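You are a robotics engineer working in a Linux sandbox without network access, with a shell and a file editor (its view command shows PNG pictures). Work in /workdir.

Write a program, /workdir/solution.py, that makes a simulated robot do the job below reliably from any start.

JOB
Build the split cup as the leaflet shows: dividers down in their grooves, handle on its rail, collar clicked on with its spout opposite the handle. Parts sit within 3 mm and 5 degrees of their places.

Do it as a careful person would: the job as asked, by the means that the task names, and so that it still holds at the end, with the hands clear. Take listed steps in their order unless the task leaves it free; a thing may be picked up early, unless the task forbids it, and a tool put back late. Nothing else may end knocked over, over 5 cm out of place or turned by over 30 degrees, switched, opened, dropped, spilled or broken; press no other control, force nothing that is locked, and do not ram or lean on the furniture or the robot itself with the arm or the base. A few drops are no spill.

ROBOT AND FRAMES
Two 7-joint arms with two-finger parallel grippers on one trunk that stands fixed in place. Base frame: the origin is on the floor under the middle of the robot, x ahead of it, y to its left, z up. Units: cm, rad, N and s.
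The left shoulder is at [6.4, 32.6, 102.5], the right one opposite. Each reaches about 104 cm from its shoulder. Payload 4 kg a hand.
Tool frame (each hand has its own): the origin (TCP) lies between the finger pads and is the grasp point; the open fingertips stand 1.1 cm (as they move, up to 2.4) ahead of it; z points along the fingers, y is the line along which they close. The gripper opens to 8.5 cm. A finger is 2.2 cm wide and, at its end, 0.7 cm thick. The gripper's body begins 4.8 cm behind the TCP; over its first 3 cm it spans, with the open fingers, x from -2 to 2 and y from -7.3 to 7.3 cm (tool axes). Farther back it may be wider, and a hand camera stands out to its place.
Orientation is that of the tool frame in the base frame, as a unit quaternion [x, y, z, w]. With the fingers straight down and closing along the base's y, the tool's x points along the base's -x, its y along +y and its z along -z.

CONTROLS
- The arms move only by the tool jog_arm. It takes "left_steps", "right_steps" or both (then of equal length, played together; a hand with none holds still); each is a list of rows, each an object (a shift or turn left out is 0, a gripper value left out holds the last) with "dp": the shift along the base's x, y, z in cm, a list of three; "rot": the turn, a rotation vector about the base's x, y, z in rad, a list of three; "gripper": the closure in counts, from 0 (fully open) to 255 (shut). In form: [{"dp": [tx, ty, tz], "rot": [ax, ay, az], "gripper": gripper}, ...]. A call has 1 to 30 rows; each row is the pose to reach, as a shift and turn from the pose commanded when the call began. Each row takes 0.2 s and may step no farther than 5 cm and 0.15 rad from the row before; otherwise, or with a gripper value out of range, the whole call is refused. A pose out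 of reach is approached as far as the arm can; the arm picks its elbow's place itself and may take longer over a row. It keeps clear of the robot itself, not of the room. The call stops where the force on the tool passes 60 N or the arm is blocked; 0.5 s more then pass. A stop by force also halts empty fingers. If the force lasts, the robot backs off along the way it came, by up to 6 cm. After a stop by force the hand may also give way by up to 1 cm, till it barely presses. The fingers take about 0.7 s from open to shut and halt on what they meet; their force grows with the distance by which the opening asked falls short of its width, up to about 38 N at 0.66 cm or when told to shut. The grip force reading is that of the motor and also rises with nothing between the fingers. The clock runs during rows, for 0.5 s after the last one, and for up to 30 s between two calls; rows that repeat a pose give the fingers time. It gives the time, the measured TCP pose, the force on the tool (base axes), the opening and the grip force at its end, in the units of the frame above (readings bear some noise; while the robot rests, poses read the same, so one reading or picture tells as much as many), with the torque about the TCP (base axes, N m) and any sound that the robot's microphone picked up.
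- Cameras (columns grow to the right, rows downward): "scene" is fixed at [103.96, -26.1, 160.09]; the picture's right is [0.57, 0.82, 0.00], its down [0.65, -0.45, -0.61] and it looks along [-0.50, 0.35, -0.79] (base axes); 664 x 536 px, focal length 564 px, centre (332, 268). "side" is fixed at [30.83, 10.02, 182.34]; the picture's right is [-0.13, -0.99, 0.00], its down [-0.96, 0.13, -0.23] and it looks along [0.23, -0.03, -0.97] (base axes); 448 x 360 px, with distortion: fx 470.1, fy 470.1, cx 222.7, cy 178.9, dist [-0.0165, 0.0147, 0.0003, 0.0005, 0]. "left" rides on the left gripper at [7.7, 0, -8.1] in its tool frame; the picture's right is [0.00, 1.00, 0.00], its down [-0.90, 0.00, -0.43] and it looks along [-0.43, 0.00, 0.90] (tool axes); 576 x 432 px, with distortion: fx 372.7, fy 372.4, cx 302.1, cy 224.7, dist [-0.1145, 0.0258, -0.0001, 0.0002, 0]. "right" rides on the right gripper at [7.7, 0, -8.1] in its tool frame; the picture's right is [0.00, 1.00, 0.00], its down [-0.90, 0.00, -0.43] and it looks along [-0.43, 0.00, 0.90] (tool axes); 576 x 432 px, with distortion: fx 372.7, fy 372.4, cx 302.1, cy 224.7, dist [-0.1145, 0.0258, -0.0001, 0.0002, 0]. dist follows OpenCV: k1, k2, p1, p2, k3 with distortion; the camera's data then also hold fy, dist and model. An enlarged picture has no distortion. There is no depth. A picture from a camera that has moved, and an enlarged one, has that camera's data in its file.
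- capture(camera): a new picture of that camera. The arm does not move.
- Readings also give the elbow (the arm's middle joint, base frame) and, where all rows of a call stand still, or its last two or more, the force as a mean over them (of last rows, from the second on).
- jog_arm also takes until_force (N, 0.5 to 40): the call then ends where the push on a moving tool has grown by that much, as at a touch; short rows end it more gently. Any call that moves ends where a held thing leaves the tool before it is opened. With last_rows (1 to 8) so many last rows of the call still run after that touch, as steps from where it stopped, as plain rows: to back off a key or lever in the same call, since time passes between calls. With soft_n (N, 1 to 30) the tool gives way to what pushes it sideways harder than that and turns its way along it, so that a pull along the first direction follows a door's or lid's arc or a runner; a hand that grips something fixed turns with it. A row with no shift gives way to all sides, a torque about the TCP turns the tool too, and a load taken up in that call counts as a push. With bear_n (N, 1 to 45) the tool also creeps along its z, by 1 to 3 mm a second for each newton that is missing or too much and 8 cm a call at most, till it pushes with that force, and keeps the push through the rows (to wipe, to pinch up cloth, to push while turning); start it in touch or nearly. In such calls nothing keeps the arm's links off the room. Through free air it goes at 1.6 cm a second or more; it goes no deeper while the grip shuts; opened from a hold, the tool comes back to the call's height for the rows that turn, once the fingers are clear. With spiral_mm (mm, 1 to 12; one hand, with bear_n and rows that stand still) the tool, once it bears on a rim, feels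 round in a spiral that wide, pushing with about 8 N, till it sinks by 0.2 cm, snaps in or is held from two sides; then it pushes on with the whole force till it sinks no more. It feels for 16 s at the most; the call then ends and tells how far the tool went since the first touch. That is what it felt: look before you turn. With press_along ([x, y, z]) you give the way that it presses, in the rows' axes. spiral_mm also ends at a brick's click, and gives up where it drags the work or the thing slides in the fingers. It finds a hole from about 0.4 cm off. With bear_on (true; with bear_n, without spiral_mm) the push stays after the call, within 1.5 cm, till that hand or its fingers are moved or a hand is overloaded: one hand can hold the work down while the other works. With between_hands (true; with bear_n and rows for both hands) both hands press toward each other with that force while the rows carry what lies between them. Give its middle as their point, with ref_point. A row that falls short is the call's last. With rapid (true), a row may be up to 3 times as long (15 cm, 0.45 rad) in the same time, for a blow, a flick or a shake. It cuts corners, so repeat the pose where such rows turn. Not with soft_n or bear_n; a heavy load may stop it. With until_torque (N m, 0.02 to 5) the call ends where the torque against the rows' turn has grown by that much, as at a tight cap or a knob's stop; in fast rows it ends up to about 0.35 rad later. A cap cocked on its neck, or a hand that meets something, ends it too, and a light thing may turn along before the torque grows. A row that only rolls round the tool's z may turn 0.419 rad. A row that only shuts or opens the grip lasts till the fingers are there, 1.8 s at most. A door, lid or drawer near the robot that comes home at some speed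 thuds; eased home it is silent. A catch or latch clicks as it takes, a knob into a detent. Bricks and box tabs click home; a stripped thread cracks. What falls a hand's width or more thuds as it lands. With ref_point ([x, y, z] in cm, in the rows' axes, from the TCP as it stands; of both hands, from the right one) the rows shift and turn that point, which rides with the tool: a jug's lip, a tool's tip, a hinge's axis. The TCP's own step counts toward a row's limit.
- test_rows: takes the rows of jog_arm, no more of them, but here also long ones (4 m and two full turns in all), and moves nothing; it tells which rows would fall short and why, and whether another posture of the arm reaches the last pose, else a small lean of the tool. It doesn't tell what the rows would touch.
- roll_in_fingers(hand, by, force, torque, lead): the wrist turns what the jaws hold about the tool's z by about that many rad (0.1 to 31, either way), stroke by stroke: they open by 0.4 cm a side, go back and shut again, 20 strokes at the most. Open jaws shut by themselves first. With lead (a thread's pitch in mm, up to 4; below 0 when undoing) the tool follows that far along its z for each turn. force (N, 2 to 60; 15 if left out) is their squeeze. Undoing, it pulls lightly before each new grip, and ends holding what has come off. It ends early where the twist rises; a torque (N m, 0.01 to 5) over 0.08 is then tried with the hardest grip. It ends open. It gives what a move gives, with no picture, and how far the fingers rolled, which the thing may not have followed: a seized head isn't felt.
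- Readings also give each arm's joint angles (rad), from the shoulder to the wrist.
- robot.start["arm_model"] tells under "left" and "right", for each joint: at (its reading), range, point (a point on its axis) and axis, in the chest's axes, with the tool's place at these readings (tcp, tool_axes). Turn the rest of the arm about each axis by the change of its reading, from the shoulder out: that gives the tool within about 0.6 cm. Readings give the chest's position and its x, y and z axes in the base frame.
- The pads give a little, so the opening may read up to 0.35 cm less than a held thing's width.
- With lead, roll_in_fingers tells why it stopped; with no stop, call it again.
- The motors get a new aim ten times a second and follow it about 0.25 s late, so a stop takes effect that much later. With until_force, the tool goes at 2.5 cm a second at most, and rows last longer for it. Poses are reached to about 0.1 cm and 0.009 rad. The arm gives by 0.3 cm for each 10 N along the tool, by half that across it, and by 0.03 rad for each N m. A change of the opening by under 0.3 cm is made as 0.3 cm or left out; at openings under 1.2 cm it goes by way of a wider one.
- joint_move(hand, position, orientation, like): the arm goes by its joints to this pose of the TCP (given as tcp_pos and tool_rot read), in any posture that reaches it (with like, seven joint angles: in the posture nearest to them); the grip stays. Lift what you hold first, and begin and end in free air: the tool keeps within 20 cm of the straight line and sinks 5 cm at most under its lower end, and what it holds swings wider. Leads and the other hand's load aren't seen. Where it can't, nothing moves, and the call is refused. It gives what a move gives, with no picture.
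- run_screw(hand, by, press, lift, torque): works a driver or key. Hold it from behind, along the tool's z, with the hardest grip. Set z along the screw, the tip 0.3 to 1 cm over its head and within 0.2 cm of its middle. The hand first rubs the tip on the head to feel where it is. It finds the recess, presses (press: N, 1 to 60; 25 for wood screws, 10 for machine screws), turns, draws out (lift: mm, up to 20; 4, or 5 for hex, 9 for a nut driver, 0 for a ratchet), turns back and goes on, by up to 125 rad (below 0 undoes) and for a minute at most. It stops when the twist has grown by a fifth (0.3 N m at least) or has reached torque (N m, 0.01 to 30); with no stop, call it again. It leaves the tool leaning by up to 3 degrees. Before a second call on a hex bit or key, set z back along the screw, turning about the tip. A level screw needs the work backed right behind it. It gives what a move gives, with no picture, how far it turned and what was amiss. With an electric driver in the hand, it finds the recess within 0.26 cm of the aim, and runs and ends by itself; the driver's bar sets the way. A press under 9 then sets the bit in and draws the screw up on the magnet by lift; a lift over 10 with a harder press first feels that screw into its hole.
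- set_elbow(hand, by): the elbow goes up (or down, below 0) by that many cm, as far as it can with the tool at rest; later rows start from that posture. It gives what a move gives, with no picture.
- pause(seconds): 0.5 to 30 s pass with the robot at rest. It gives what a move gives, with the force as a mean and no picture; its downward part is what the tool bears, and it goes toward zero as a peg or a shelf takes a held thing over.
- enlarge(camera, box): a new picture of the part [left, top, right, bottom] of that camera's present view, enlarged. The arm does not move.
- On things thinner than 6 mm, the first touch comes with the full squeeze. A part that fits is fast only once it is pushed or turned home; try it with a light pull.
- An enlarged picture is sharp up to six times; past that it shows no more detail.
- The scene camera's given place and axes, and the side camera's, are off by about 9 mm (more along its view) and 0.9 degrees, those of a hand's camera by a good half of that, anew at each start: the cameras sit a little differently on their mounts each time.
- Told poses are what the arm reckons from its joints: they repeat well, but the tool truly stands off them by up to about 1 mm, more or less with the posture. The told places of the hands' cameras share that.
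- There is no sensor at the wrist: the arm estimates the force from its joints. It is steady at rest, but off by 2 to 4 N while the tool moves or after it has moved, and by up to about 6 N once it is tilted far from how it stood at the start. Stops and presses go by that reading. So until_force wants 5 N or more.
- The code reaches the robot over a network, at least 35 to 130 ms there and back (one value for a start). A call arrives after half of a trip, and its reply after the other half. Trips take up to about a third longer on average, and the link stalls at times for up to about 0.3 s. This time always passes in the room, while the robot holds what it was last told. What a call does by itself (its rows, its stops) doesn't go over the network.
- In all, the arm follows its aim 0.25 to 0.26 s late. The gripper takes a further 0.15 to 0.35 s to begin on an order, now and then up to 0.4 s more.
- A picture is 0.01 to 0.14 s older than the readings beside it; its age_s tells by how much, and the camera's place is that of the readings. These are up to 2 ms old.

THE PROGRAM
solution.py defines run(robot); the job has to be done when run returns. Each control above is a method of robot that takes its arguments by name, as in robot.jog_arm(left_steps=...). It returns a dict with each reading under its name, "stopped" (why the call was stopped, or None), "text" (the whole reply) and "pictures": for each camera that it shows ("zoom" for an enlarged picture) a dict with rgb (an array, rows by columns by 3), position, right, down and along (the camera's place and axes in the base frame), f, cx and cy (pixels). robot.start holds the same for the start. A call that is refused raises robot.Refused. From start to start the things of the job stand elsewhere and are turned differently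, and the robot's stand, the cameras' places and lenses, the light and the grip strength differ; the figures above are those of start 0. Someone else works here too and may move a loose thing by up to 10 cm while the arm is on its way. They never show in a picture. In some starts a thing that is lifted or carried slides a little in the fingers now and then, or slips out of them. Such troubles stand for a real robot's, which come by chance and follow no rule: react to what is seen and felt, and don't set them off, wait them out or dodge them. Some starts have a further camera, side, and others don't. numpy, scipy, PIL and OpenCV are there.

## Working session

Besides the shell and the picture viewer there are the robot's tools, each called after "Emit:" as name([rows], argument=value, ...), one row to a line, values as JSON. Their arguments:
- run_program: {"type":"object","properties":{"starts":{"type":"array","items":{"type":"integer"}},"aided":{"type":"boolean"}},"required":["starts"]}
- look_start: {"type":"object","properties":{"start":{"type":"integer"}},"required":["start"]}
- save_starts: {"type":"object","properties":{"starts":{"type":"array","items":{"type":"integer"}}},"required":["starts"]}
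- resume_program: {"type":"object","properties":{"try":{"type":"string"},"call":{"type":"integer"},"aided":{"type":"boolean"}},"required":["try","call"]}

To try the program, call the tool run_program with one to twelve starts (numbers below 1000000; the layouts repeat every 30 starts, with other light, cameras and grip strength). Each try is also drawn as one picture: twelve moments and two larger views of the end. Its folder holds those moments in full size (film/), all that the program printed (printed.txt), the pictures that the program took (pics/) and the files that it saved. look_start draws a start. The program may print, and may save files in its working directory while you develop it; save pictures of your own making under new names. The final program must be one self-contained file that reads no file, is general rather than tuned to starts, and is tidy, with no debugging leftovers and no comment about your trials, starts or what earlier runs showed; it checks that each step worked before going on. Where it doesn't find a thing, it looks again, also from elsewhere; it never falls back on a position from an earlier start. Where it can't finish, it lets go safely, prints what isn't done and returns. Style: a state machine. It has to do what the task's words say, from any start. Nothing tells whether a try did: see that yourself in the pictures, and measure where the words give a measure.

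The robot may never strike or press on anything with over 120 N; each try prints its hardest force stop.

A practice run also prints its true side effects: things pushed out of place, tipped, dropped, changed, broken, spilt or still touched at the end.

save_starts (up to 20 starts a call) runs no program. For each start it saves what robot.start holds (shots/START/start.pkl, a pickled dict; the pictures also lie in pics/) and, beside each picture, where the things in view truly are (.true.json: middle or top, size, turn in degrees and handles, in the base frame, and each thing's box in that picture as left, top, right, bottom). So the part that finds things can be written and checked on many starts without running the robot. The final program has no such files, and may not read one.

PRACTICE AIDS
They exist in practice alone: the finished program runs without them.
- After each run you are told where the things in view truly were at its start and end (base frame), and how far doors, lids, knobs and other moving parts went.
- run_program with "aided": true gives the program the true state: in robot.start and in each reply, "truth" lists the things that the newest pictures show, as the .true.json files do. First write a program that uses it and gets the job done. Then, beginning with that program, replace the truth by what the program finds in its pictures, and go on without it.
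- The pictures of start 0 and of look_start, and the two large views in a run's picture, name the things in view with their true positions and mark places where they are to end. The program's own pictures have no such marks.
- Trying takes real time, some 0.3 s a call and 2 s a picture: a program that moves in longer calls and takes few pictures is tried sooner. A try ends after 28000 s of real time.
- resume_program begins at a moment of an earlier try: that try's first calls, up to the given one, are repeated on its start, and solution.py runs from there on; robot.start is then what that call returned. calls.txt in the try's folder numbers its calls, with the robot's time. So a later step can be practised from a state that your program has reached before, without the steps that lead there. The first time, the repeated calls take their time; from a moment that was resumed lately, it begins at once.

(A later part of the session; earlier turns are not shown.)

```bash
cd /workdir && cat src/h_bench.py
```

```text
# ---------------------------------------------------------------- the bench: what stands where

BOARD_THICKNESS, LEAFLET_HEIGHT = 0.9, 29.0
SLOT_TOP, SLOT_HALF, LIFT, ABOVE = 3.3, (2.7, 1.4), 5.2, 3.0
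SAFE_DEPTH = 12.5  # how far from the table's edge a falling part stays on the table
BERTHS = ((2, 2.5, 3), (0.3, 0.5, 0.8))  # from things, table and other arm: ample, and barely enough
TABLE_HEIGHTS = range(68, 85)
SEATED_SPREAD = (0.1, 0.1, 0.1, 1e-4, 1e-4, 0.02)
SIGHT = np.array([-math.sin(rad(21)), 0.0, math.cos(rad(21))])


class Bench:
    """The table and all on it, and moves and viewpoints that keep clear of them."""

    def __init__(self, link):
        self.link = link
        self.arms = [Arm(link, "left"), Arm(link, "right")]
        self.cup, self.handle, self.collar = make_cup(), make_handle(), make_collar()
        self.dividers = [make_divider(colour, side) for colour in GROOVES for side in (1, -1)]
        self.parts = self.dividers + [self.handle, self.collar]
        self.table = max(TABLE_HEIGHTS)
        self.edge = self.leaflet = self.grid = self.wood = None
        self.slots = []  # the poses of the blocks in which the dividers stand at first
        self.balked = []  # the poses of the fingertips at which a pinch has failed

    def other(self, arm):
        return self.arms[arm is self.arms[0]]

    def bodies(self, but=()):
        things = [t for t in [self.cup] + self.parts if t.frame is not None and t not in but]
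        return [(thing.shape, thing.frame) for thing in things]

    def built(self):
        """The cup and the parts that sit on it."""
        return [self.cup] + [part for part in self.parts if part.seated]

    def look_alikes(self, part):
        return self.bodies(but=[t for t in [self.cup] + self.parts if t is part or t.tint != part.tint])

    def is_over_cup(self, point):
        return math.dist(point[:2], self.cup.frame[:2, 3]) < CUP_OUTER + 1

    def is_balked(self, tips):
        return any(apart(tips, other)[0] < 1.2 and abs(tips[:3, 1] @ other[:3, 1]) > 0.8 for other in self.balked)

    def set_cup(self, frame):
        self.cup.frame = frame
        for part in self.parts:
            if part.seated:
                part.frame = frame @ part.seat

    def cup_model(self, *groups):
        """These groups of the cup's edges, each for itself, and the parts that sit on it."""
        return ([Edges(self.cup.shape, (group,)) for group in groups]
                + [Edges(part.shape, (BODY,), part.seat) for part in self.parts if part.seated])

    def fit_cup(self, views, guess, groups, spread, spans, **options):
        """Fits the cup, with the parts that sit on it, and keeps the result as its pose."""
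        self.set_cup(guess)
        self.block(views, self.bodies())
        frame, agreement = fit(self.cup_model(*groups), views, guess, spread, spans, **options)
        self.set_cup(frame)
        self.block(views, self.bodies())
        return frame, agreement

    def shows_seated(self, views, part):
        """Whether the pictures show the part in its place on the cup."""
        seat = self.cup.frame @ part.seat
        frame, agreement = fit(part.model, views, seat, SEATED_SPREAD, (0.3, 0.15, 0.1))
        telling = [Edges(part.shape, (SPOUT,))] if part is self.collar else part.model
        agreement = min(agreement, agreement_at(telling, views, frame))
        note("check", part.name, round(agreement, 2), mdesc(inverse(seat) @ frame), off(part, frame))
        aside, above = np.split((inverse(seat) @ frame)[:3, 3], [2])
        return (agreement > 0.5 and np.linalg.norm(aside) < 0.25 and abs(above[0]) < 0.3
                and apart(seat, frame)[1] < rad(3))

    def floor(self, points):
        """The height of the table, or of a board or slot block on it, under each point."""
        if self.wood is None:
            return self.table + BOARD_THICKNESS
        cells = np.round((points[:, :2] - self.grid.low) / self.grid.cell).astype(int)
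        cells = np.clip(cells, 0, self.grid.size - 1)
        heights = BOARD_THICKNESS * self.wood[cells[:, 0], cells[:, 1]]
        for slot in self.slots:
            heights[(np.abs(apply(inverse(slot), points)[:, :2]) < SLOT_HALF).all(1)] = SLOT_TOP
        return self.table + heights

    def room(self, points, but=()):
        """How far each point is from the leaflet, what lies behind it, and all things."""
        room = np.full(len(points), np.inf)
        if self.leaflet:
            normal, offset = self.leaflet
            room = np.maximum(points @ normal + offset, points[:, 2] - self.table - LEAFLET_HEIGHT)
        for shape, frame in self.bodies(but):
            local = apply(inverse(frame), points)
            near = np.linalg.norm(local, axis=1) < 24
            if near.any():
                room[near] = np.minimum(room[near], shape.distance(local[near]))
        return room

    def clearances(self, arm, frames, gap=None, but=()):
        """The least room that the hand and its load have at these poses: to things, and under them."""
        spheres = arm.hand_at(frames, gap)
        points, radii = spheres[:, :3], spheres[:, 3]
        return ((self.room(points, (arm.load, *but)) - radii).min(),
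                (points[:, 2] - self.floor(points) - radii).min())

    def clearance(self, arm, frames, gap=None, but=()):
        return min(self.clearances(arm, frames, gap, but))

    def has_room(self, thing, frame):
        """Whether the thing is clear of all else at this pose."""
        points = apply(frame, thing.outline)
        return self.room(points, (thing,)).min() > 0.5 and (points[:, 2] - self.floor(points)).min() > -0.15

    def separation(self, arm, frames, gap=None):
        """The least room between the arms at these poses: at either hand, and from limb to limb."""
        other = self.other(arm)
        hand = arm.hand_at(frames, gap)
        limbs = np.concatenate([arm.limb_spheres(*arm.limbs(frame)) for frame in frames])
        their_hand = other.hand_at([other.frame])
        their_limbs = other.limb_spheres(other.reading("elbow"), other.limbs(other.frame)[1])
        return (min(room_between(hand, their_hand), room_between(hand, their_limbs),
                    room_between(limbs, their_hand)), room_between(limbs, their_limbs))

    def reach(self, points):
        """How far each point is from the farther shoulder."""
        return cdist(points, [arm.shoulder for arm in self.arms]).max(1)

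    def brink(self, points):
        """A penalty for each point from which a falling part might go over the table's edge."""
        return (np.maximum(0, self.edge + SAFE_DEPTH - points[:, 0]) / 2.5) ** 2

    def raised(self, arm, frame, height):
        """The pose, lifted to this height over the table; righted and drawn in as the arm needs."""
        high = arm.within_reach(shift(z=max(0, self.table + height - frame[2, 3])) @ frame)
        easy = tool_down(high[:3, 3] - 12 * toward(arm.bearing(high[:3, 3])), heading_of(-high[:3, 0]))
        return next((step for step in [high] + straight(high, easy, 1.0)
                     if arm.posture(step)[1] < MOST_BEND), high)

    def low_routes(self, arm, target):
        """Routes that keep a load low, and away from the table's edge, for most of the way."""
        def risk(route):
            total = 0
            for a, b in itertools.pairwise(route):
                points, (distance, angle) = np.linspace(a[:3, 3], b[:3, 3], 5), apart(a, b)
                weights = 1 + np.maximum(0, points[:, 2] - lower[2, 3]) / 3 + 2 * self.brink(points)
                total += max(distance, 8 * angle) * weights.mean()
            return total

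        lower, upper = sorted((arm.aim, target), key=lambda frame: frame[2, 3])
        routes = [[lower, shift(z=over) @ lower, shift(z=over) @ upper, upper] for over in (0, 1, 2)]
        way = lower[:3, 3] - upper[:3, 3]
        for lane, turn, distance, over in itertools.product(
                (0, 4.2, -4.2), (0, 25, -25, 50, -50), (8, 11, 14), (0, 3)):
            aside = toward(heading_of(way) + rad(turn)) * min(distance, np.linalg.norm(way[:2]))
            top, foot = pose(aside + UP * over) @ upper, pose(aside + UP * way[2]) @ upper
            along = [lower, shift(x=lane) @ lower, pose(foot[:3, 3], rotvec(lower))]
            routes += [[*along, *turned, top, shift(z=over) @ upper, upper] for turned in ([foot], [])]
        nearest = min(self.edge + 3, lower[0, 3], upper[0, 3])
        routes = [route for route in routes if all(frame[0, 3] >= nearest for frame in route)]
        return [route[1:] if upper is target else route[-2::-1] for route in sorted(routes, key=risk)]

    def high_routes(self, arm, target):
        """Routes that lead over all things, the lowest first."""
        ends = (arm.aim, target)
        for height in (16, 20, 26, 32)[not arm.load:]:
            high = [self.raised(arm, frame, height) for frame in ends]
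            yield [*high, target]
            upright = [arm.within_reach(tool_down(frame[:3, 3], heading_of(-frame[:3, 0]))) for frame in high]
            yield [high[0], *upright, high[1], target]
        for drawn in (0.8, 0.6):
            between = (arm.aim[:3, 3] + target[:3, 3]) / 2
            between = arm.shoulder + (between - arm.shoulder) * drawn
            between[2] = self.table + 30
            turns = [tool_down(between, heading_of(-frame[:3, 0])) for frame in ends]
            yield [self.raised(arm, arm.aim, 26), *turns, self.raised(arm, target, 26), target]

    def find_way(self, arm, target):
        """The legs of the first route that is clear and in reach, or None."""
        def margins(frames):
            return np.array([*self.clearances(arm, frames), self.separation(arm, frames)[0]])

        def clear(routes, needed):
            for route in routes:
                route = [b for a, b in itertools.pairwise([arm.aim, *route]) if max(apart(a, b)) > 0.01]
                if all((margins(leg) > needed).all() for leg in arm.legs(route, pace=1.5)):
                    yield route

        at_ends = np.minimum(margins([arm.frame]), np.maximum(margins([target]), (0, 0, 0.7))) - 0.2
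        for needed in np.minimum(at_ends, BERTHS):
            low = itertools.islice(clear(self.low_routes(arm, target) if arm.load else [[target]], needed), 12)
            for route in itertools.chain(low, clear(self.high_routes(arm, target), needed)):
                legs = arm.legs(route, pace=2.0 if arm.load else 4.0)
                if arm.can_follow(legs):
                    note("route", arm.load and [(f[:3, 3] - (self.edge, 0, self.table)).round(1).tolist() for f in [arm.aim] + route])
                    return legs
        return None

    def travel(self, arm, target):
        arm.raise_elbow()
        legs = self.find_way(arm, target)
        if legs is None and not arm.load and self.is_parked(self.other(arm)):
            note("untangle", arm.name, arm.reading("joint angles"))
            self.lift_clear(arm, 32)
            if self.clearance(arm, [arm.frame]) > 10:
                arm.unfold()
                legs = self.find_way(arm, target)
        if legs is None:
            raise NoWay(f"no clear way for the {arm.name} arm to {target[:3, 3].round()}")
        for leg in legs:
            arm.go(leg)

    def lift_clear(self, arm, height):
        """Takes the hand straight up out of the work, to this height over the table."""
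        if arm.aim[2, 3] < self.table + height:
            arm.follow(straight(arm.aim, self.raised(arm, arm.aim, height), 1.5))

    def lift_both(self, height):
        """Moves both hands up, or down, together. Returns whether they were stopped."""
        targets = [shift(z=height) @ arm.aim for arm in self.arms]
        left, right = (arm.rows([target]) for arm, target in zip(self.arms, targets))
        stopped = self.link.call("jog_arm", **left, **right, until_force=30)["stopped"]
        for arm, target in zip(self.arms, targets):
            arm.aim = arm.frame if stopped else target
        return bool(stopped)

    def lift_height(self, thing, frame):
        """How far the thing has to rise from this pose to come free of a slot or the cup."""
        if thing is self.cup:
            return 1.5
        local = apply(inverse(self.cup.frame) @ frame, thing.outline)
        on_cup = np.hypot(local[:, 0], local[:, 1]).min() < RAIL_X
        return max(LIFT, on_cup * (CUP_HEIGHT + ABOVE - local[:, 2].min()))

    def holding_over(self, arm, frame):
        """The tool pose at which the load hangs just free over this pose."""
        return shift(z=self.lift_height(arm.load, frame)) @ frame @ inverse(arm.in_hand)

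    def parking(self, arm):
        """Where the arm waits: out at its side, or with a load over the place it came from."""
        if arm.load:
            return self.holding_over(arm, arm.taken_from)
        return tool_down((36, 46 * arm.side, 108), rad(70) * arm.side)

    def is_parked(self, arm):
        return apart(arm.aim, self.parking(arm))[0] < 1

    def park(self, arm):
        if not self.is_parked(arm):
            height = self.holding_over(arm, arm.load.frame)[2, 3] - self.table if arm.load else 17
            self.lift_clear(arm, min(height, 22))
            self.travel(arm, self.parking(arm))

    def make_way(self, arm):
        """Parks the other arm; if this one bars its way out, this one goes first."""
        other = self.other(arm)
        if not self.is_parked(other) and self.find_way(other, self.parking(other)) is None:
            with contextlib.suppress(Setback):
                self.park(arm)
        self.park(other)

    def withdraw(self):
        """Parks both arms, the one that is deeper in the work last."""
        deeper = min(self.arms, key=lambda arm: self.clearance(arm, [arm.frame]))
        self.make_way(deeper)
        self.park(deeper)

    def viewpoints(self, arm, points, heading, pitch, distance, but):
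        """Clear tool poses, the nearest to the wish first, from which the camera sees the points."""
        other, middle = self.other(arm), points.mean(0)
        bodies = self.bodies(but) + [(hand_shape(other.gap), other.frame)]
        wishes = itertools.product(range(-180, 180, 15), range(-40, 41, 10), (0, 4, 8, 14, -4))
        for turn, tip, farther in sorted(
                wishes, key=lambda w: (w[0] / 35) ** 2 + (w[1] / 18) ** 2 + (w[2] / 7) ** 2):
            frame = tool_down((0, 0, 0), heading + rad(turn), np.clip(pitch + rad(tip), -0.7, 0.9))
            eye = middle - frame[:3, :3] @ SIGHT * (distance + farther)
            frame[:3, 3] = eye - frame[:3, :3] @ arm.tool_to_camera[:3, 3]
            if (arm.strain(frame) < 0.8 and self.clearance(arm, [frame]) > 2.5
                    and min(self.separation(arm, [frame])) > 3.5
                    and in_sight(eye, points, bodies).mean() > 0.7):
                yield frame

    def face(self, arm, points, heading, pitch, distance, but):
        """Takes the camera to a view of the points; the things in `but` may hide some of them."""
        for frame in itertools.islice(self.viewpoints(arm, points, heading, pitch, distance, but), 0, 25, 6):
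            with contextlib.suppress(NoWay):
                return self.travel(arm, frame)
        raise Setback(f"the {arm.name} camera has no view of {points.mean(0).round()}")

    def view(self, arm, points=None):
        """A picture from where the arm is, of these points or of all in its sight."""
        hands = [(hand_shape(a.gap), a.frame) for a in (arm, self.other(arm))]
        return View(arm.picture(points), arm.mount, hands + self.bodies())

    def block(self, views, bodies):
        """Tells the views which bodies, besides the hands, may hide things."""
        for view in views:
            view.blockers = view.blockers[:2] + bodies

    def look(self, arm, thing, heading, pitch, distance, margin=1.5):
        """Takes the camera to a view of the thing and returns its picture."""
        points = apply(thing.frame, thing.outline)
        hiding = [thing] + self.built() * self.is_over_cup(thing.centre)
        self.face(arm, points, heading, pitch, distance, but=hiding)
        return self.view(arm, surround(points, margin))

    def level_spots(self, radius, but=(), on_wood=False):
        """Points with this much level top round them, and how far each is from other things."""
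        spots = []
        for area, z in ((~self.wood, 0), (self.wood, BOARD_THICKNESS))[:1 + on_wood]:
            inner = ndimage.distance_transform_edt(np.pad(area, 1))[1:-1, 1:-1] * self.grid.cell
            keep = (inner > radius)[::2, ::2]
            spots.append(np.c_[self.grid.x[::2, ::2][keep], self.grid.y[::2, ::2][keep],
                               np.full(keep.sum(), self.table + z)])
        spots = np.vstack(spots)
        slots = [np.linalg.norm(spots - slot[:3, 3], axis=1) - SLOT_HALF[0] for slot in self.slots]
        return spots, np.min([self.room(spots + UP * 2, but), *slots], 0)


def room_between(a, b):
    """The least gap between two sets of spheres."""
    return (cdist(a[:, :3], b[:, :3]) - a[:, 3:] - b[:, 3]).min()


def surround(points, margin):
    return np.concatenate([points + margin * step for step in np.r_[np.eye(3), -np.eye(3)]])
```

```bash
cd /workdir && sed -n 1,400p src/i_job.py
```

```text
# ---------------------------------------------------------------- the job

SURVEY_POSES = ((45, 0, 114, 0), (56, 14, 112, 0), (50, 30, 114, 15))  # x, y outward, z, heading
CUP_VIEWS = ((30, 25, 34), (70, 5, 28), (115, 15, 25), (170, -25, 22), (220, 0, 23),
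             (270, 10, 21), (315, 28, 28))  # heading from the bearing, pitch, distance
PART_VIEWS = ((28, 27), (60, 2), (125, 10), (-35, 15))  # heading from the part's face, pitch
RAIL_HEADING, FARTHEST_CUP = rad(-115), 67.5
HOVER, PINCH_DEPTH, MOST_SLIDE = 0.5, 0.8, 2.0
TOUCH = 7.0
PROBES = ((0, 0), (0, 0.13), (0, -0.13), (0.11, 0), (-0.11, 0), (0, 0.25), (0, -0.25))
PUSHES = ((10, 0.5), (15, 2.7))  # force, and how far short of its aim the part may stop at that force
FINE, NEAR, ROUGH, WIDE = (0.2, 0.1), (0.4, 0.2, 0.1), (0.6, 0.4, 0.2), (1.5, 0.8, 0.4, 0.2, 0.1)
HELD_GUESSES = ((0, 0, FINE), (0, 0, NEAR), (0.6, 0, NEAR), (1.2, 0, NEAR), (0, 0, WIDE),  # sunk, swung
                *((sunk, swung, WIDE) for sunk in (0.5, 1.7, 3) for swung in (0, 18, -18)))
PRESS_STEP, PRESS_DEPTH = 0.2, 3.0
HELD_SPREAD = (0.6, 0.05, 0.6, 0.015, 0.2, 0.015)
SLID = (0.5, 0.5, 0.08, 1e-4, 1e-4, 1e-4)
NUDGED = (0.15, 0.15, 0.08, 1e-4, 1e-4, 0.02)
LOOSE = (0.2, 0.2, 0.2, 0.02, 0.02, 0.02)
TABLE_LEVELS, CUP_LEVELS = (0, 0.45, 0.9, 2.0, 3.3), np.arange(0.4, 11.5, 0.7)  # where a part may rest
PATIENCE = 30  # setbacks and detours
MISHAPS = (Setback, ValueError, IndexError, TypeError)  # the latter arise from pictures that show too little


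class Goal(NamedTuple):
    """A pose to take a thing to, and how awkward it is to go on from there."""

    frame: np.ndarray
    then: object = None  # the state that takes it there
    twin: np.ndarray = None  # if this is its seat, how it is turned in it
    cost: float = 0.0


class Plan(NamedTuple):
    """Which arm takes a thing by which grasp, and where to."""

    arm: Arm
    grasp: Grasp
    goal: Goal
    cost: float


def cheapest(plans):
    return min((plan for plan in plans if plan and plan.cost < math.inf),
               key=lambda plan: plan.cost, default=None)


class Job:
    """The state machine: each state is a method that returns the next one."""

    def __init__(self, robot):
        self.link = Link(robot)
        self.bench = Bench(self.link)
        self.cup = self.bench.cup
        self.overview = []
        self.calibrated = []
        self.thing = self.plan = None
        self.views = []
        self.surveys = self.times_kept = 0
        self.patience = PATIENCE

    def run(self):
        state = self.unfold
        while state and self.patience > 0:
            note("STATE", state.__name__, self.thing and self.thing.name, "t", self.link.readings["t"])
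            try:
                state = state()
            except MISHAPS as setback:
                note("" if isinstance(setback, Setback) else "CRASH " + _tb.format_exc())
                print(f"setback in {state.__name__}: {setback}")
                state, self.patience = self.recover, self.patience - 1
        if state:
            self.give_up()

    def holders(self):
        return [arm for arm in self.bench.arms if arm.load]

    def free_arms(self):
        return [arm for arm in self.bench.arms if not arm.load]

    @staticmethod
    def nearest(thing, arms):
        return min(arms, key=lambda arm: math.dist(thing.centre, arm.shoulder))

    # ---- getting to know the bench

    def unfold(self):
        for arm in self.bench.arms:
            arm.unfold()
        return self.survey

    def survey(self):
        """Takes wide pictures from high up and finds the leaflet, the cup and the parts."""
        bench, views = self.bench, []
        aside = np.array([2, -3, 1]) * (0, -1, 1)[self.surveys % 3]
        self.surveys += 1
        for arm in self.free_arms():
            bench.make_way(arm)
            arm.grip(OPEN)
            for *place, heading in SURVEY_POSES:
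                place = (place + aside) * (1, arm.side, 1)
                bench.travel(arm, tool_down(place, rad(heading) * arm.side, rad(13)))
                views.append(bench.view(arm))
        bench.leaflet = bench.leaflet or find_leaflet(
            [(a, b) for a, b in itertools.pairwise(views) if a.mount is b.mount])
        if bench.leaflet is None:
            raise Setback("the leaflet was not found")
        bench.set_cup(self.find_cup(views))
        if not self.calibrated:
            bench.table = self.cup.frame[2, 3]
        self.overview = views if len(views) > len(SURVEY_POSES) else []
        self.map_bench()
        return self.inspect if self.nearest(self.cup, self.free_arms()) in self.calibrated else self.calibrate

    def find_cup(self, views):
        """Roughly where the cup stands, told by the collar that covers it or by its rim."""
        bench, collar, last_seen = self.bench, self.bench.collar, self.cup.frame
        turn = UP * (0 if last_seen is None else heading_of(last_seen[:3, 0]))
        if self.thing is collar:
            rest, grid = shift(z=bench.table) @ collar.seat, Grid(self.cup.centre - 12, self.cup.centre + 12, 0.5)
            score, frame = search(collar.shape, collar.tint, [rest], views, grid)[0]
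            note("collar on cup", score, desc(frame), off(collar, frame))
            if score > 0.58:
                return pose((*frame[:2, 3], bench.table), turn)
        tables = np.array([bench.table] if self.calibrated else TABLE_HEIGHTS)
        grid = Grid((35, -50), (self.leaflet_foot(tables.mean()), 50), 0.2)
        score, rim = find_rim(views, grid, tables + CUP_HEIGHT)
        note("rim", score, rim)
        if score > 0.2:
            return pose(rim - UP * CUP_HEIGHT, turn)
        if self.thing not in bench.parts:
            raise Setback("the cup was not found")
        return last_seen

    def leaflet_foot(self, z):
        normal, offset = self.bench.leaflet
        return -(offset + normal[2] * z) / normal[0]

    def map_bench(self, known=()):
        """Finds the table's edge, the boards and, roughly, the loose parts in the overview."""
        bench, views = self.bench, self.overview
        if not views:
            return
        foot = self.leaflet_foot(bench.table)
        if self.cup.seat is None:
            bench.edge = find_table_edge(views, Grid((foot - 35, -25), (foot - 16, 35), 0.4), bench.table)
        grid = bench.grid = Grid((bench.edge, -60), (foot, 60), 0.5)
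        masks = [tint_mask(view, "wood").astype(np.float32) for view in views]
        wood = grid.blend(views, masks, bench.table + BOARD_THICKNESS, doubt=0.1) > 0.35
        bench.wood = fill_boards(wood)
        loose = [part for part in bench.parts if not part.seated and part not in known]
        for part in loose:
            part.frame = None
        for _, alike in itertools.groupby(loose, key=lambda part: part.tint):
            self.find_loose(list(alike))
        standing = [part.frame for part in bench.dividers
                    if part in loose and part.frame is not None and part.frame[2, 2] > 0.99]
        if len(standing) == len(bench.dividers) or not bench.slots:
            bench.slots = [pose(frame[:3, 3], UP * heading_of(frame[:3, 0])) for frame in standing]
        note("table", bench.table, "edge", bench.edge, "foot", foot)

    def find_loose(self, alike):
        """Finds parts that look alike in the overview, and puts the handiest of them first."""
        bench, grid, views = self.bench, self.bench.grid, self.overview
        likely = np.where(bench.wood, 1, 0.88) * (grid.distance(self.cup.frame[:3, 3]) > 5)
        missed = [part.missed for part in alike if part.missed is not None]
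        for place in missed:
            likely[grid.distance(place) < 5] *= 0.8
        for part in alike:
            lies = part.lies if self.thing in alike else part.lies[:2]
            rests = [part.resting(way, bench.table + 0.6) for way in lies]
            found = search(part.shape, part.tint, rests, views, grid, likely, bench.look_alikes(part))
            if found[0][0] > (0.1 if self.thing in alike else 0.33):
                bench.block(views, bench.bodies())
                guesses = part.distinct([frame for score, frame in found if score > 0.8 * found[0][0]])
                tilted, agreement = fit_any(part.model, views, guesses, ROUGH[:2])
                level = fit(part.model, views, guesses[0], UPRIGHT, ROUGH[:2])
                part.frame, _ = best_fit([(guesses[0], 0.5), level, (tilted, agreement - 0.1)])
                note("coarse", part.name, round(found[0][0], 2), desc(part.frame), round(_, 2), off(part, part.frame))
        seen = sorted((part for part in alike if part.frame is not None), key=lambda part: (
            any(math.dist(part.centre, place) < 1 for place in missed), part.centre[0]))
        for part, frame in itertools.zip_longest(alike, [part.frame for part in seen]):
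            part.frame = frame

    def calibrate(self):
        """Goes round the empty cup with a hand's camera, to measure it and how that camera sits."""
        bench, cup, views = self.bench, self.cup, []
        arm = self.nearest(cup, [arm for arm in bench.arms if arm not in self.calibrated])
        bench.make_way(arm)
        for standpoint in CUP_VIEWS:
            views.append(self.look_at_cup(arm, *standpoint, margin=1.5))
            bench.block(views, [])
            centre_on_rim(views[-1], cup.frame)
            frame, _ = fit(bench.cup_model(RIM), views, cup.frame, UNTURNED, ROUGH, mount=arm.mount)
            agreement = fit(bench.cup_model(RIM), views[-1:], frame, SLID, FINE)[1]
            note("view", round(agreement, 2), desc(frame), mdesc(arm.mount.error))
            if agreement < 0.5:
                arm.mount.error = np.eye(4)
                raise Setback("the cup is not where it was")
            bench.set_cup(frame)
        self.measure_cup(views, arm.mount)
        bench.table = cup.frame[2, 3]
        self.calibrated.append(arm)
        self.map_bench()
        return self.choose

    def inspect(self):
        """Measures the cup anew from close by, and sees whether the part in work is in or on it."""
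        bench, cup, part = self.bench, self.cup, self.thing
        arm = self.nearest(cup, self.free_arms())
        bench.make_way(arm)
        views = self.views = [self.look_at_cup(arm, *standpoint, margin=4) for standpoint in CUP_VIEWS[:3]]
        missing = part in bench.parts and not self.holders()
        if missing:
            part.seated, part.frame = False, None
            self.measure_loose(part, cup.centre)
        bench.block(views, bench.bodies(but=(cup,)))
        frame, agreement = best_fit([fit(model, views, shift(*aside) @ cup.frame, UNTURNED, ROUGH)
                                     for model in (bench.cup_model(RIM)[:1], bench.cup_model(RIM))
                                     for aside in ((0, 0), (0.9, 0), (-0.9, 0), (0, 0.9), (0, -0.9))])
        if agreement < 0.7 and part is cup:  # it may have come down on a board's edge
            frame, agreement = fit(bench.cup_model(RIM), views, frame, TILTED, WIDE)
        note("inspect", round(agreement, 2), desc(frame))
        if agreement < 0.45:
            raise Setback("the cup is not where it was")
        bench.set_cup(frame)
        self.measure_cup(views)
        on_cup = missing and (self.settle(part, views) or part.frame is not None)
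        self.map_bench(known=[part] if on_cup else [])
        return self.choose

    def look_at_cup(self, arm, turn, pitch, distance, margin):
        heading = arm.bearing(self.cup.centre) + arm.side * rad(turn)
        return self.bench.look(arm, self.cup, heading, rad(pitch), distance, margin)

    def measure_cup(self, views, mount=None):
        """Finds how the cup is turned, and then its exact pose."""
        bench, cup, groups = self.bench, self.cup, (RIM, RIBS)
        bench.block(views, [(cup.shape, cup.frame)])
        turned = best_turn(bench.cup_model(RIBS, RAIL), cup.frame, views)
        turned, _ = best_fit([bench.fit_cup(views, turned @ spin(z=turn), groups, UPRIGHT, (0.15,))
                              for turn in (0, 0.05, -0.05)])
        bench.fit_cup(views, turned, groups, UPRIGHT, (0.15, 0.1), mount=mount)
        note("mount", views[0].mount is bench.arms[0].mount and "left" or "right", mdesc(views[0].mount.error), "-", desc(cup.frame), off(cup, cup.frame))

    def settle(self, part, views):
        """Tells from the pictures whether the part sits in its place."""
        clicked = part is self.bench.collar and self.link.snapped
        part.seated = self.bench.shows_seated(views, part) or clicked
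        self.bench.set_cup(self.cup.frame)
        return part.seated

    # ---- deciding what comes next

    def choose(self):
        bench, cup, self.overview = self.bench, self.cup, []
        if self.holders():
            return self.plan.goal.then
        empty = not any(part.frame is not None and bench.is_over_cup(part.centre) for part in bench.parts)
        if cup.seat is None or (empty and any(np.greater(apart(cup.frame, cup.seat), (1.5, rad(20))))):
            self.thing = cup
            return self.plan_cup
        if len(self.calibrated) < 2:
            return self.calibrate
        self.thing = next((part for part in bench.parts if not part.seated), bench.collar)
        if not self.thing.seated:
            return self.locate
        return self.finish if self.link.snapped else self.press

    def cup_spots(self, radius):
        """Bare spots for the cup, and how awkward each is for the two arms to build on."""
        bench = self.bench
        spots, room = bench.level_spots(radius, but=bench.built())
        if len(spots) == 0:
            raise Setback("there is no free spot for the cup")
        awkward = bench.reach(spots) + 1.3 * bench.brink(spots) + 2 * np.maximum(0, 12 - room)
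        return spots, awkward + np.maximum(0, spots[:, 0] - FARTHEST_CUP)

    def plan_cup(self):
        """Picks the handiest spot for the cup, with the rail toward the robot."""
        spots, awkward = self.cup_spots(6.5)
        self.cup.seat = pose(spots[awkward.argmin()], (0, 0, RAIL_HEADING))
        self.plan = self.best_plan(self.cup, self.calibrated, [Goal(self.cup.seat, self.set_down)], rise=1.5)
        if self.plan is None:
            raise Setback("the cup is out of reach")
        self.views = []
        return self.approach

    def locate(self):
        """Measures the part from close by and plans how to take it."""
        bench, part = self.bench, self.thing
        if part.frame is None:
            raise Setback(f"the {part.name} was not found")
        arm = self.nearest(part, bench.arms)
        bench.make_way(arm)
        bearing, self.views = arm.bearing(part.centre), []
        face = wrap(2 * (heading_of(part.frame[:3, 1]) - bearing)) / 2
        for turn, pitch in PART_VIEWS:
            heading = bearing + np.clip(face, -0.4, 0.4) + arm.side * rad(turn)
            self.views = self.views[-1:] + [bench.look(arm, part, heading, rad(pitch), 26, margin=3)]
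            if len(self.views) == 2 and self.measure_loose(part, part.centre):
                break
        else:
            part.missed = part.centre
            raise Setback(f"the {part.name} is not where it was")
        self.plan = self.plan_part(part)
        if self.plan is None:
            part.missed, bench.balked = part.centre, []
            raise Setback(f"the {part.name} cannot be taken as it lies")
        return self.approach

    def guess_poses(self, part, centre):
        """The likeliest poses of the part near this point in the latest close views."""
        bench, views = self.bench, self.views
        levels, reach = (CUP_LEVELS, 4.5) if bench.is_over_cup(centre) else (TABLE_LEVELS, 3)
        rests = [part.resting(way, bench.table + z) for way in part.lies for z in levels]
        grid = Grid(centre - reach, centre + reach, 0.2)
        found = search(part.shape, part.tint, rests, views, grid, others=bench.look_alikes(part))
        guesses = part.distinct([frame for _, frame in found])
        if part is not bench.collar:
            return guesses
        tilts = [np.eye(4)] + [pose(UP * 0.4, rad(10) * toward(rad(way))) for way in range(0, 360, 60)]
        ring, _ = best_fit([fit([Edges(part.shape, (BODY,))], views, guesses[0] @ tilt, TILTED,
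                                (1.0, 0.7, 0.4, 0.2)) for tilt in tilts])
        turned = [best_turn([Edges(part.shape, groups)], ring, views, 2.5) for groups in ((SPOUT,), None)]
        return [*turned, ring]

    def measure_loose(self, part, centre):
        """Fits the part, near this point, to the latest close views. Returns whether they show it."""
        taken = [apply(frame, part.middle) for _, frame in self.bench.look_alikes(part)]
        frame, agreement = fit_any(
            part.model, self.views, self.guess_poses(part, centre), (0.6, 0.4, 0.2, 0.1),
            lambda frame: all(math.dist(apply(frame, part.middle), place) > 0.7 for place in taken))
        note("loose", part.name, round(agreement, 2), agreement and desc(frame), agreement and off(part, frame))
        if agreement < 0.72:
            return False
        part.frame = max((frame @ twin for twin in part.twins), key=lambda twin: twin[2, 2])
        return True

    def effort(self, arm, thing, frames, opening):
        """How awkward these tool poses are; infinite if one is out of reach or not clear."""
        strain = max(arm.strain(frame) for frame in frames)
        if strain > 1:
            return math.inf
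        room = self.bench.clearance(arm, frames, opening, but=(thing,))
        return 4 * strain ** 2 + max(0, 0.6 - room) if room > 0.05 else math.inf

    def best_plan(self, thing, arms, goals, rise, source=None, grasps=None):
        """The easiest way to take the thing from the source to one of the goals, or None."""
        bench, best = self.bench, None
        source = thing.frame if source is None else source
        lift = shift(z=bench.lift_height(thing, source))
        grasps = sorted(thing.grasps if grasps is None else grasps, key=lambda grasp: grasp.cost)
        for grasp, arm in itertools.product(grasps, arms):
            if best and best.cost <= grasp.cost + min(goal.cost for goal in goals):
                break
            take = source @ grasp.frame
            if take[2, 2] > -0.3 or arm.strain(take) > 1 or bench.is_balked(source @ grasp.tips):
                continue
            ends = [(goal, [shift(z=z) @ goal.frame @ grasp.held for z in (0, rise)]) for goal in goals]
            ends = [(goal, poses) for goal, poses in ends
                    if poses[0][2, 2] < -0.3 and max(map(arm.strain, poses)) <= 1]
            if not ends or bench.clearances(arm, [take], grasp.width, but=(thing,))[0] < 0:
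                continue
            approach = [take, take @ shift(z=-BACK_OFF)]
            if bench.other(arm).load and bench.separation(arm, approach, grasp.opening)[0] < 0.3:
                continue
            cost = grasp.cost + self.effort(arm, thing, [*approach, lift @ take], grasp.opening)
            if cost < (best.cost if best else math.inf):
                best = cheapest([best] + [
                    Plan(arm, grasp, goal, cost + goal.cost + self.effort(arm, thing, poses, grasp.width)
                         + 0.3 * abs(arm.posture(take)[2] - arm.posture(poses[0])[2]))
                    for goal, poses in ends])
        return best

    def plan_part(self, part):
        """The most direct of the plans that bring the part nearer to its seat, or None."""
        return (self.plan_taking(part) or self.plan_clearing(part, self.plan_taking)
                or self.plan_laying(part) or self.plan_clearing(part, self.plan_laying))

    def plan_taking(self, part):
        restage = self.plan_hand_over if part.pinches else self.plan_standing
        return self.plan_seating(part, self.bench.arms) or restage(part)

    def plan_seating(self, part, arms, source=None):
        seats = [Goal(self.cup.frame @ shift(z=part.drop) @ part.seat @ twin, self.align, twin)
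                 for twin in part.twins]
        return self.best_plan(part, arms, seats, part.entry + ABOVE, source)

    def stages(self, part, arms, frames, then):
        """As goals, those of the poses from which one of these arms can take the part to its seat."""
        frames = [frame for frame in frames if self.bench.has_room(part, frame)]
        plans = [self.plan_seating(part, arms, frame) for frame in frames]
        return [Goal(frame, then, cost=plan.cost) for frame, plan in zip(frames, plans) if plan]

    def free_spots(self, part):
        """A few level spots near the part, in reach and with room round them, the best first."""
        bench = self.bench
        spots, room = bench.level_spots(np.ptp(part.box[:, 0]) / 2 + 2, but=(part,), on_wood=True)
        awkward = bench.reach(spots) + 2 * bench.brink(spots) + 3 * np.maximum(0, 11 - room)
```

```bash
cd /workdir && sed -n 400,770p src/i_job.py
```

```text
        awkward = bench.reach(spots) + 2 * bench.brink(spots) + 3 * np.maximum(0, 11 - room)
        awkward += np.linalg.norm(spots - part.centre, axis=1)
        return spots[awkward.argsort()][:60:12]

    def plan_standing(self, part):
        """A plan to stand the part on a free spot from which it can be taken to its seat."""
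        arms, lying = self.bench.arms, part.frame
        for x, y, z in self.free_spots(part):
            goals = self.stages(part, arms, [shift(x, y) @ part.resting(spin(z=rad(turn)), z)
                                             for turn in range(0, 360, 30)], self.set_down)
            plans = [self.best_plan(part, arms, goals, ABOVE, lying @ twin) for twin in part.twins]
            for twin, plan in zip(part.twins, plans):
                if plan and plan is cheapest(plans):
                    part.frame = lying @ twin
                    return plan
        return None

    def plan_hand_over(self, part):
        """A plan to lift the fallen part and hold its tab out to the other hand, close by."""
        bench, (x, y, _) = self.bench, part.centre
        if not self.best_plan(part, bench.arms, [Goal(part.frame)], 0, grasps=part.pinches):
            return None
        spots = [np.array([max(x, bench.edge + 8), y, bench.table + 1]), *self.free_spots(part)]
        places = [spot + UP * height for spot in spots for height in (5, 8, 11, 15)]
        for place in sorted(places, key=lambda place: math.dist(place, part.centre) + place[2]):
            plans = []
            for taker in bench.arms:
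                frames = [pose(place, UP * rad(turn) * taker.side) @ spin(y=rad(45)) @ spin(z=rad(face))
                          @ shift(z=-3) for turn in (65, 90, 115) for face in (90, -90, 0, 180)]
                goals = [goal._replace(cost=goal.cost + 2 * apart(goal.frame, part.frame)[1])
                         for goal in self.stages(part, [taker], frames, self.hand_over)]
                plans.append(self.best_plan(part, [bench.other(taker)], goals, ABOVE, grasps=part.pinches))
            if cheapest(plans):
                return cheapest(plans)
        return None

    def plan_laying(self, part):
        """A plan to take the hemmed-in part out and lay it down where it is easily picked up."""
        bench, goals = self.bench, []
        easy = [grasp for grasp in part.pinches if abs(grasp.frame[1, 2]) > 0.98] or part.grasps
        for spot, turn, tilt in itertools.product(self.free_spots(part), range(0, 360, 45), (90, -90)):
            frame = shift(*spot[:2]) @ part.resting(spin(z=rad(turn)) @ spin(x=rad(tilt)), spot[2])
            plan = bench.has_room(part, frame) and self.best_plan(part, bench.arms, [Goal(frame)], 0, frame, easy)
            if plan:
                far = math.dist(spot, part.centre) + bench.reach([spot])[0]
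                goals.append(Goal(frame, self.set_down, cost=3 * plan.cost + far / 4))
        return goals and self.best_plan(part, bench.arms, goals, ABOVE, grasps=part.plucks)

    def plan_clearing(self, part, plan_next):
        """A plan to draw the cup aside, by its wall or by a divider in it, so that the next plan works."""
        bench, here, tried = self.bench, self.cup.frame, []
        if bench.is_over_cup(part.centre):
            return None
        spots, awkward = self.cup_spots(CUP_OUTER + 0.7)
        awkward -= 2 * np.minimum(np.linalg.norm(spots - part.centre, axis=1), 16)
        for spot in spots[awkward.argsort()]:
            room = bench.room(np.linspace(here[:3, 3], spot, 9) + UP * 0.3, bench.built())
            if (room.min() < min(room[0] - 0.1, RAIL_X + 1) or len(tried) > 11
                    or any(math.dist(spot, other) < 2.5 for other in [here[:3, 3], *tried])):
                continue
            tried.append(spot)
            way = shift(*(spot - here[:3, 3])[:2])
            bench.set_cup(way @ here)
            works = plan_next(part)
            bench.set_cup(here)
            for thing in bench.built() if works else ():
                plan = self.best_plan(thing, bench.arms, [Goal(way @ thing.frame, self.drag)], ABOVE)
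                if plan:
                    self.thing, self.views = thing, []
                    return plan
        return None

    # ---- moving a thing

    def approach(self):
        """Brings the fingers in front of the thing, where it rests or in the other hand."""
        bench, thing, arm, grasp = self.bench, self.thing, self.plan.arm, self.plan.grasp
        note("plan", arm.name, round(self.plan.cost, 2), "grasp", mdesc(grasp.frame), grasp.width, "goal", desc(self.plan.goal.frame), self.plan.goal.then.__name__)
        grasp.cost += 1.5  # should this grasp fail, another one is preferred
        if not bench.other(arm).load:
            bench.make_way(arm)
        arm.grip(grasp.opening)
        bench.travel(arm, thing.frame @ grasp.frame @ shift(z=-BACK_OFF))
        self.confirm(arm, self.cup if thing.seated else thing)
        arm.move(thing.frame @ grasp.frame @ shift(z=-BACK_OFF))
        return self.drag if self.plan.goal.then == self.drag else self.pick

    def drag(self):
        """Grips the cup, or a divider in it, and draws it along the table."""
        arm, way = self.plan.arm, self.plan.goal.frame[:2, 3] - self.thing.frame[:2, 3]
        self.close_fingers(pinch=False)
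        gripped_at = arm.frame
        arm.feel(shift(*way) @ arm.aim, 2 * TOUCH)
        note("dragged", way, (arm.frame - gripped_at)[:3, 3], arm.gap, arm.reading("wrist_force"))
        self.cup.seat = shift(*(arm.frame - gripped_at)[:2, 3]) @ self.cup.frame
        self.bench.set_cup(self.cup.seat)
        self.thing, self.patience = self.cup, self.patience - 1
        arm.release()
        return self.inspect

    def pick(self):
        """Grips the thing and lifts it, or has the other hand let go of it."""
        bench, thing, arm, grasp = self.bench, self.thing, self.plan.arm, self.plan.grasp
        other, pinch, take = bench.other(arm), grasp not in thing.grasps, thing.frame @ grasp.frame
        self.close_fingers(pinch)
        arm.load, arm.grasp, arm.taken_from, self.times_kept = thing, grasp, thing.frame, 0
        arm.least_gap = max(arm.gap / 3, pinch * (grasp.width - 1))
        arm.in_hand = inverse(grasp.held @ inverse(take) @ arm.frame if pinch else grasp.held)
        if other.load:
            other.release()
        else:
            arm.move(shift(z=bench.lift_height(thing, thing.frame)) @ arm.aim, pace=0.7)
        note("lifted", arm.gap, arm.reading("wrist_force"))
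        return self.plan.goal.then

    def close_fingers(self, pinch):
        """Feels its way to the planned grasp, grips, and makes sure that the fingers hold the thing."""
        thing, arm, grasp = self.thing, self.plan.arm, self.plan.grasp
        take = thing.frame @ grasp.frame
        if not arm.feel(take, TOUCH) or (pinch and apart(take, arm.frame)[0] < 1):
            if pinch:
                arm.feel(take @ shift(z=PINCH_DEPTH), TOUCH - 1, pace=0.15)
                note("pinch", mdesc(inverse(take) @ arm.frame), arm.gap, arm.reading("wrist_force"))
            arm.grip(grasp.width - 1.3 if pinch else SHUT)
            note("gripped", arm.gap, arm.reading("gripper_force"), arm.reading("wrist_force"), mdesc(inverse(take) @ arm.frame))
            if max(0.5 * grasp.width, grasp.width - 1) < arm.gap < grasp.width + 0.6:
                return
        self.bench.balked += [thing.frame @ grasp.tips] * pinch
        arm.grip(grasp.opening)
        arm.back_off()
        raise Setback(f"the fingers did not close on the {thing.name}")

    def confirm(self, arm, thing):
        """Measures the thing once more, with the camera of the hand that is about to take it."""
        bench, is_cup = self.bench, thing is self.cup
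        view = bench.view(arm, surround(apply(thing.frame, thing.outline), 1.0))
        model = bench.cup_model(RIM, RIBS) if is_cup else thing.model
        for earlier in self.views:
            earlier.looseness = 3.0
        for views, spans, enough in ((self.views + [view], NEAR, 0.4), ([view], WIDE[1:], 0.7)):
            frame, _ = fit(model, views, thing.frame, NUDGED if is_cup else LOOSE, spans)
            note("before grasp", round(agreement_at(model, [view], frame), 2), mdesc(inverse(thing.frame) @ frame), off(thing, frame))
            if agreement_at(model, [view], frame) > enough:
                thing.frame = frame
                return bench.set_cup(self.cup.frame)
        raise Setback(f"the {thing.name} has been moved")

    def set_down(self):
        self.put(self.plan.arm, self.plan.goal.frame)
        self.patience -= 1
        return self.choose

    def put(self, arm, frame):
        """Sets what the hand holds down at this pose."""
        bench, thing, target = self.bench, arm.load, frame @ inverse(arm.in_hand)
        bench.make_way(arm)
        bench.travel(arm, bench.holding_over(arm, frame))
        arm.feel(shift(z=-0.4) @ target, TOUCH - 1, pace=0.25)
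        note("set down", mdesc(inverse(frame) @ thing.frame), arm.gap)
        arm.release()
        thing.frame = frame

    def hand_over(self):
        """Holds the part out to the other hand and plans how that one takes it to its seat."""
        bench, part, giver = self.bench, self.thing, self.plan.arm
        taker = bench.other(giver)
        bench.travel(giver, self.plan.goal.frame @ inverse(giver.in_hand))
        self.views = [bench.view(giver, surround(apply(part.frame, part.outline), 1.5))]
        if giver.grasp.width < 1:  # held by its faces, it shows this camera only its edge
            self.views.append(bench.look(taker, part, taker.bearing(part.centre), rad(28), 26))
        self.measure_held(giver, self.views)
        self.plan = self.plan_seating(part, [taker])
        if self.plan is None:
            raise Setback(f"the {part.name} cannot be handed over")
        return self.approach

    def sight_cup(self, arm, part):
        """Measures the cup anew with both cameras; returns their pictures of it and the part."""
        bench, cup = self.bench, self.cup
        points = np.vstack([apply(cup.frame, cup.shape.points[cup.shape.groups == OUTER_RIM]),
                            apply(part.frame, part.outline)])
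        views = [bench.view(a, surround(points, 0.8)) for a in (arm, bench.other(arm))]
        views[1].looseness = 3.0
        before, groups = shift(z=bench.table - cup.frame[2, 3]) @ cup.frame, (RIM, RIBS, RAIL)
        slid, _ = fit(bench.cup_model(RIM), views, before, SLID, (0.9, 0.5))
        guess, _ = best_fit([bench.fit_cup(views, guess, groups, NUDGED, (0.25, 0.15))
                             for guess in (before, slid)])
        _, agreement = bench.fit_cup(views, guess, groups, NUDGED, (0.25, 0.15, 0.1), register=True)
        note("cup", round(agreement, 2), mdesc(inverse(before) @ cup.frame), off(cup, cup.frame))
        if agreement < 0.3:
            bench.set_cup(before)
            raise Setback("the cup has been moved")
        return views

    def over_seat(self, height):
        """The pose of the part in work this far above its seat."""
        return self.cup.frame @ shift(z=height) @ self.thing.seat @ self.plan.goal.twin

    def align(self):
        """Holds the part just over its seat while the other hand's camera watches from the side."""
        bench, part, arm = self.bench, self.thing, self.plan.arm
        bench.make_way(arm)
        bench.travel(arm, self.over_seat(part.entry + ABOVE) @ inverse(arm.in_hand))
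        self.watch(bench.other(arm), part)
        self.measure_held(arm, self.sight_cup(arm, part))
        aside = pose(self.cup.frame[:3, 0] * part.standoff)
        arm.move(aside @ self.over_seat(part.entry + ABOVE) @ inverse(arm.in_hand))
        if arm.feel(aside @ self.over_seat(part.entry + HOVER) @ inverse(arm.in_hand), TOUCH):
            raise Setback(f"the {part.name} met something above its seat")
        for _ in range(4):
            self.measure_held(arm, self.sight_cup(arm, part))
            hover = self.over_seat(part.entry + HOVER)
            distance, angle = apart(hover, part.frame)
            arm.move(hover @ inverse(arm.in_hand), pace=0.5)
            if distance < 0.2 and angle < 0.03:
                return self.insert
        raise Setback(f"the {part.name} does not come to rest over its seat")

    def measure_held(self, arm, views):
        """Measures the part in the fingers, where it may have slid."""
        part, pivot, fits = arm.load, inverse(arm.in_hand), []
        for sunk, swung, spans in HELD_GUESSES:
            guess = shift(z=-sunk) @ arm.frame @ spin(y=rad(swung)) @ arm.in_hand
            fits.append(fit(part.model, views, guess, HELD_SPREAD, spans, pivot))
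            if len(fits) > 2 and best_fit(fits)[1] > 0.8:
                break
        frame, agreement = best_fit(fits)
        note("held", round(agreement, 2), "moved", mdesc(inverse(part.frame) @ frame), "to seat", self.plan.goal.twin is not None and mdesc(inverse(self.over_seat(0)) @ frame), off(part, frame), [round(f[1], 2) for f in fits])
        if agreement < 0.55:
            raise Setback(f"the {part.name} is not seen in the fingers")
        part.frame, arm.in_hand = frame, inverse(arm.frame) @ frame
        if apart(inverse(arm.in_hand), arm.grasp.held)[0] > MOST_SLIDE and part not in self.bench.dividers:
            raise Setback(f"the {part.name} has slid too far in the fingers")

    def watch(self, arm, part):
        bench, cup = self.bench, self.cup
        entry = cup.frame @ shift(z=part.entry) @ part.seat
        points = apply(entry, part.outline[part.outline[:, 2] < 3])
        across = min((heading_of(k * cup.frame[:3, 1]) for k in (1, -1)), key=abs)
        heading = (across + arm.bearing(cup.centre)) / 2
        arm.grip(OPEN)
        bench.face(arm, points, heading, rad(32), 27, but=(cup, *bench.parts))

    def insert(self):
        """Feels the part into its place, trying a little to the side where it lands on an edge."""
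        part, arm = self.thing, self.plan.arm

        def tool_at(height, aside):
            return pose(self.cup.frame[:3, :2] @ aside) @ self.over_seat(height) @ inverse(arm.in_hand)

        def short_of(height, aside, force, pace):
            arm.feel(tool_at(height, aside), force, pace)
            note("lower", round(height, 2), aside, mdesc(inverse(self.over_seat(0)) @ part.frame), arm.reading("wrist_force"), arm.reading("wrist_torque"))
            return part.frame[2, 3] - self.over_seat(height)[2, 3]

        self.link.snapped = False
        for probe in PROBES:
            arm.move(tool_at(part.entry + HOVER, probe), pace=0.5)
            if short_of(max(part.entry - 1.3, part.drop - 0.1), probe, TOUCH, 0.15) < 0.4:
                break
        else:
            raise Setback(f"the {part.name} did not enter")
        if not part.drop and all(short_of(-0.3, probe, force, 0.4) > slack for force, slack in PUSHES):
            raise Setback(f"the {part.name} did not go down")
        arm.release()
        part.seated = part is self.bench.collar
        return self.check

    def check(self):
        """Makes sure that the part sits in its place, and takes the watching arm away."""
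        part, arm = self.thing, self.plan.arm
        if not self.settle(part, self.sight_cup(arm, part)):
            raise Setback(f"the {part.name} is not seen in its place")
        self.bench.make_way(arm)
        return self.choose

    def plan_press(self):
        """A pose in the collar's frame for each hand, at opposite points of its wall."""
        bench, collar, plans = self.bench, self.bench.collar, []
        for angle in (45, 60, 90, 120, 135, 225, 240, 270, 300, 315):
            leftward, choices = collar.frame[1, :3] @ toward(rad(angle)), []
            if leftward < 0:
                continue
            for arm, side in zip(bench.arms, (0, 180)):
                choices.append(min(
                    ((touch, cost + self.effort(
                        arm, collar, [shift(z=z) @ collar.frame @ touch for z in (0, ABOVE)], SHUT))
                     for touch, cost in collar_presses(rad(angle + side))), key=lambda choice: choice[1]))
            touches, costs = zip(*choices)
            plans.append((touches, sum(costs) + 10 * (1 - leftward)))
        touches, cost = min(plans, key=lambda plan: plan[1])
        note("press plan", [round(p[1], 1) for p in plans], [mdesc(t) for t in touches])
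        if cost == math.inf:
            raise Setback("the collar cannot be reached to press it home")
        return touches

    def press(self):
        """Presses the collar with both hands, at opposite sides, until it clicks."""
        bench, collar = self.bench, self.bench.collar
        touches = self.plan_press()
        bench.withdraw()
        for arm, touch in zip(bench.arms, touches):
            arm.grip(SHUT)
            bench.travel(arm, shift(z=ABOVE) @ collar.frame @ touch)
        views = self.sight_cup(self.plan.arm, collar)
        seen, _ = fit(collar.model, views, collar.frame, NUDGED, NEAR)
        note("before press", _, mdesc(inverse(collar.frame) @ seen), off(collar, seen))
        if apart(seen, collar.frame)[1] > rad(4):
            raise Setback("the collar has turned on the cup")
        for arm, touch in zip(bench.arms, touches):
            arm.move(shift(z=HOVER) @ collar.frame @ touch, pace=1.0)
        for _ in range(round(PRESS_DEPTH / PRESS_STEP)):
            stopped = bench.lift_both(-PRESS_STEP)
            note("   press", [(mdesc(inverse(collar.frame @ t) @ a.frame), a.gap, a.reading("wrist_force")) for a, t in zip(bench.arms, touches)])
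            if stopped or self.link.snapped:
                break
        for _ in range(3):
            bench.lift_both(min(4, (collar.frame @ touches[0])[2, 3] + ABOVE - bench.arms[0].aim[2, 3]))
        if not self.link.snapped:
            raise Setback("the collar did not click")
        return self.check

    # ---- ends

    def let_go(self):
        """Lowers what a hand holds until it rests, and opens."""
        for arm in self.holders():
            arm.feel(shift(z=self.bench.table - arm.aim[2, 3]) @ arm.aim, TOUCH, pace=0.25)
            arm.release()

    def recover(self):
        """Takes the hands out of the work, to look at everything again.

        A divider held by its tab stays in the hand, but only twice; all else is put back and taken anew.
        """
        self.times_kept += 1
        try:
            self.bench.withdraw()
            if self.times_kept > 2 or not all(arm.load in self.bench.dividers and arm.grasp in arm.load.grasps
                                              for arm in self.holders()):
                self.put_back()
        except NoWay:
            self.let_go()
        self.bench.withdraw()
        return self.survey

    def finish(self):
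        self.bench.withdraw()
        print("the split cup is built")

    def put_back(self):
        for arm in self.holders():
            self.put(arm, arm.taken_from)

    def give_up(self):
        """Puts down what is in hand, takes the arms away and tells what is left to do."""
        for step in (self.bench.withdraw, self.put_back, self.let_go, self.bench.withdraw):
            with contextlib.suppress(*MISHAPS):
                step()
        undone = [f"{part.name} not in place" for part in self.bench.parts if not part.seated]
        undone += ["collar not clicked on"] * (not self.link.snapped)
        print("not done:", ", ".join(undone) or "the arms are not parked")


def run(robot):
    Job(robot).run()
```

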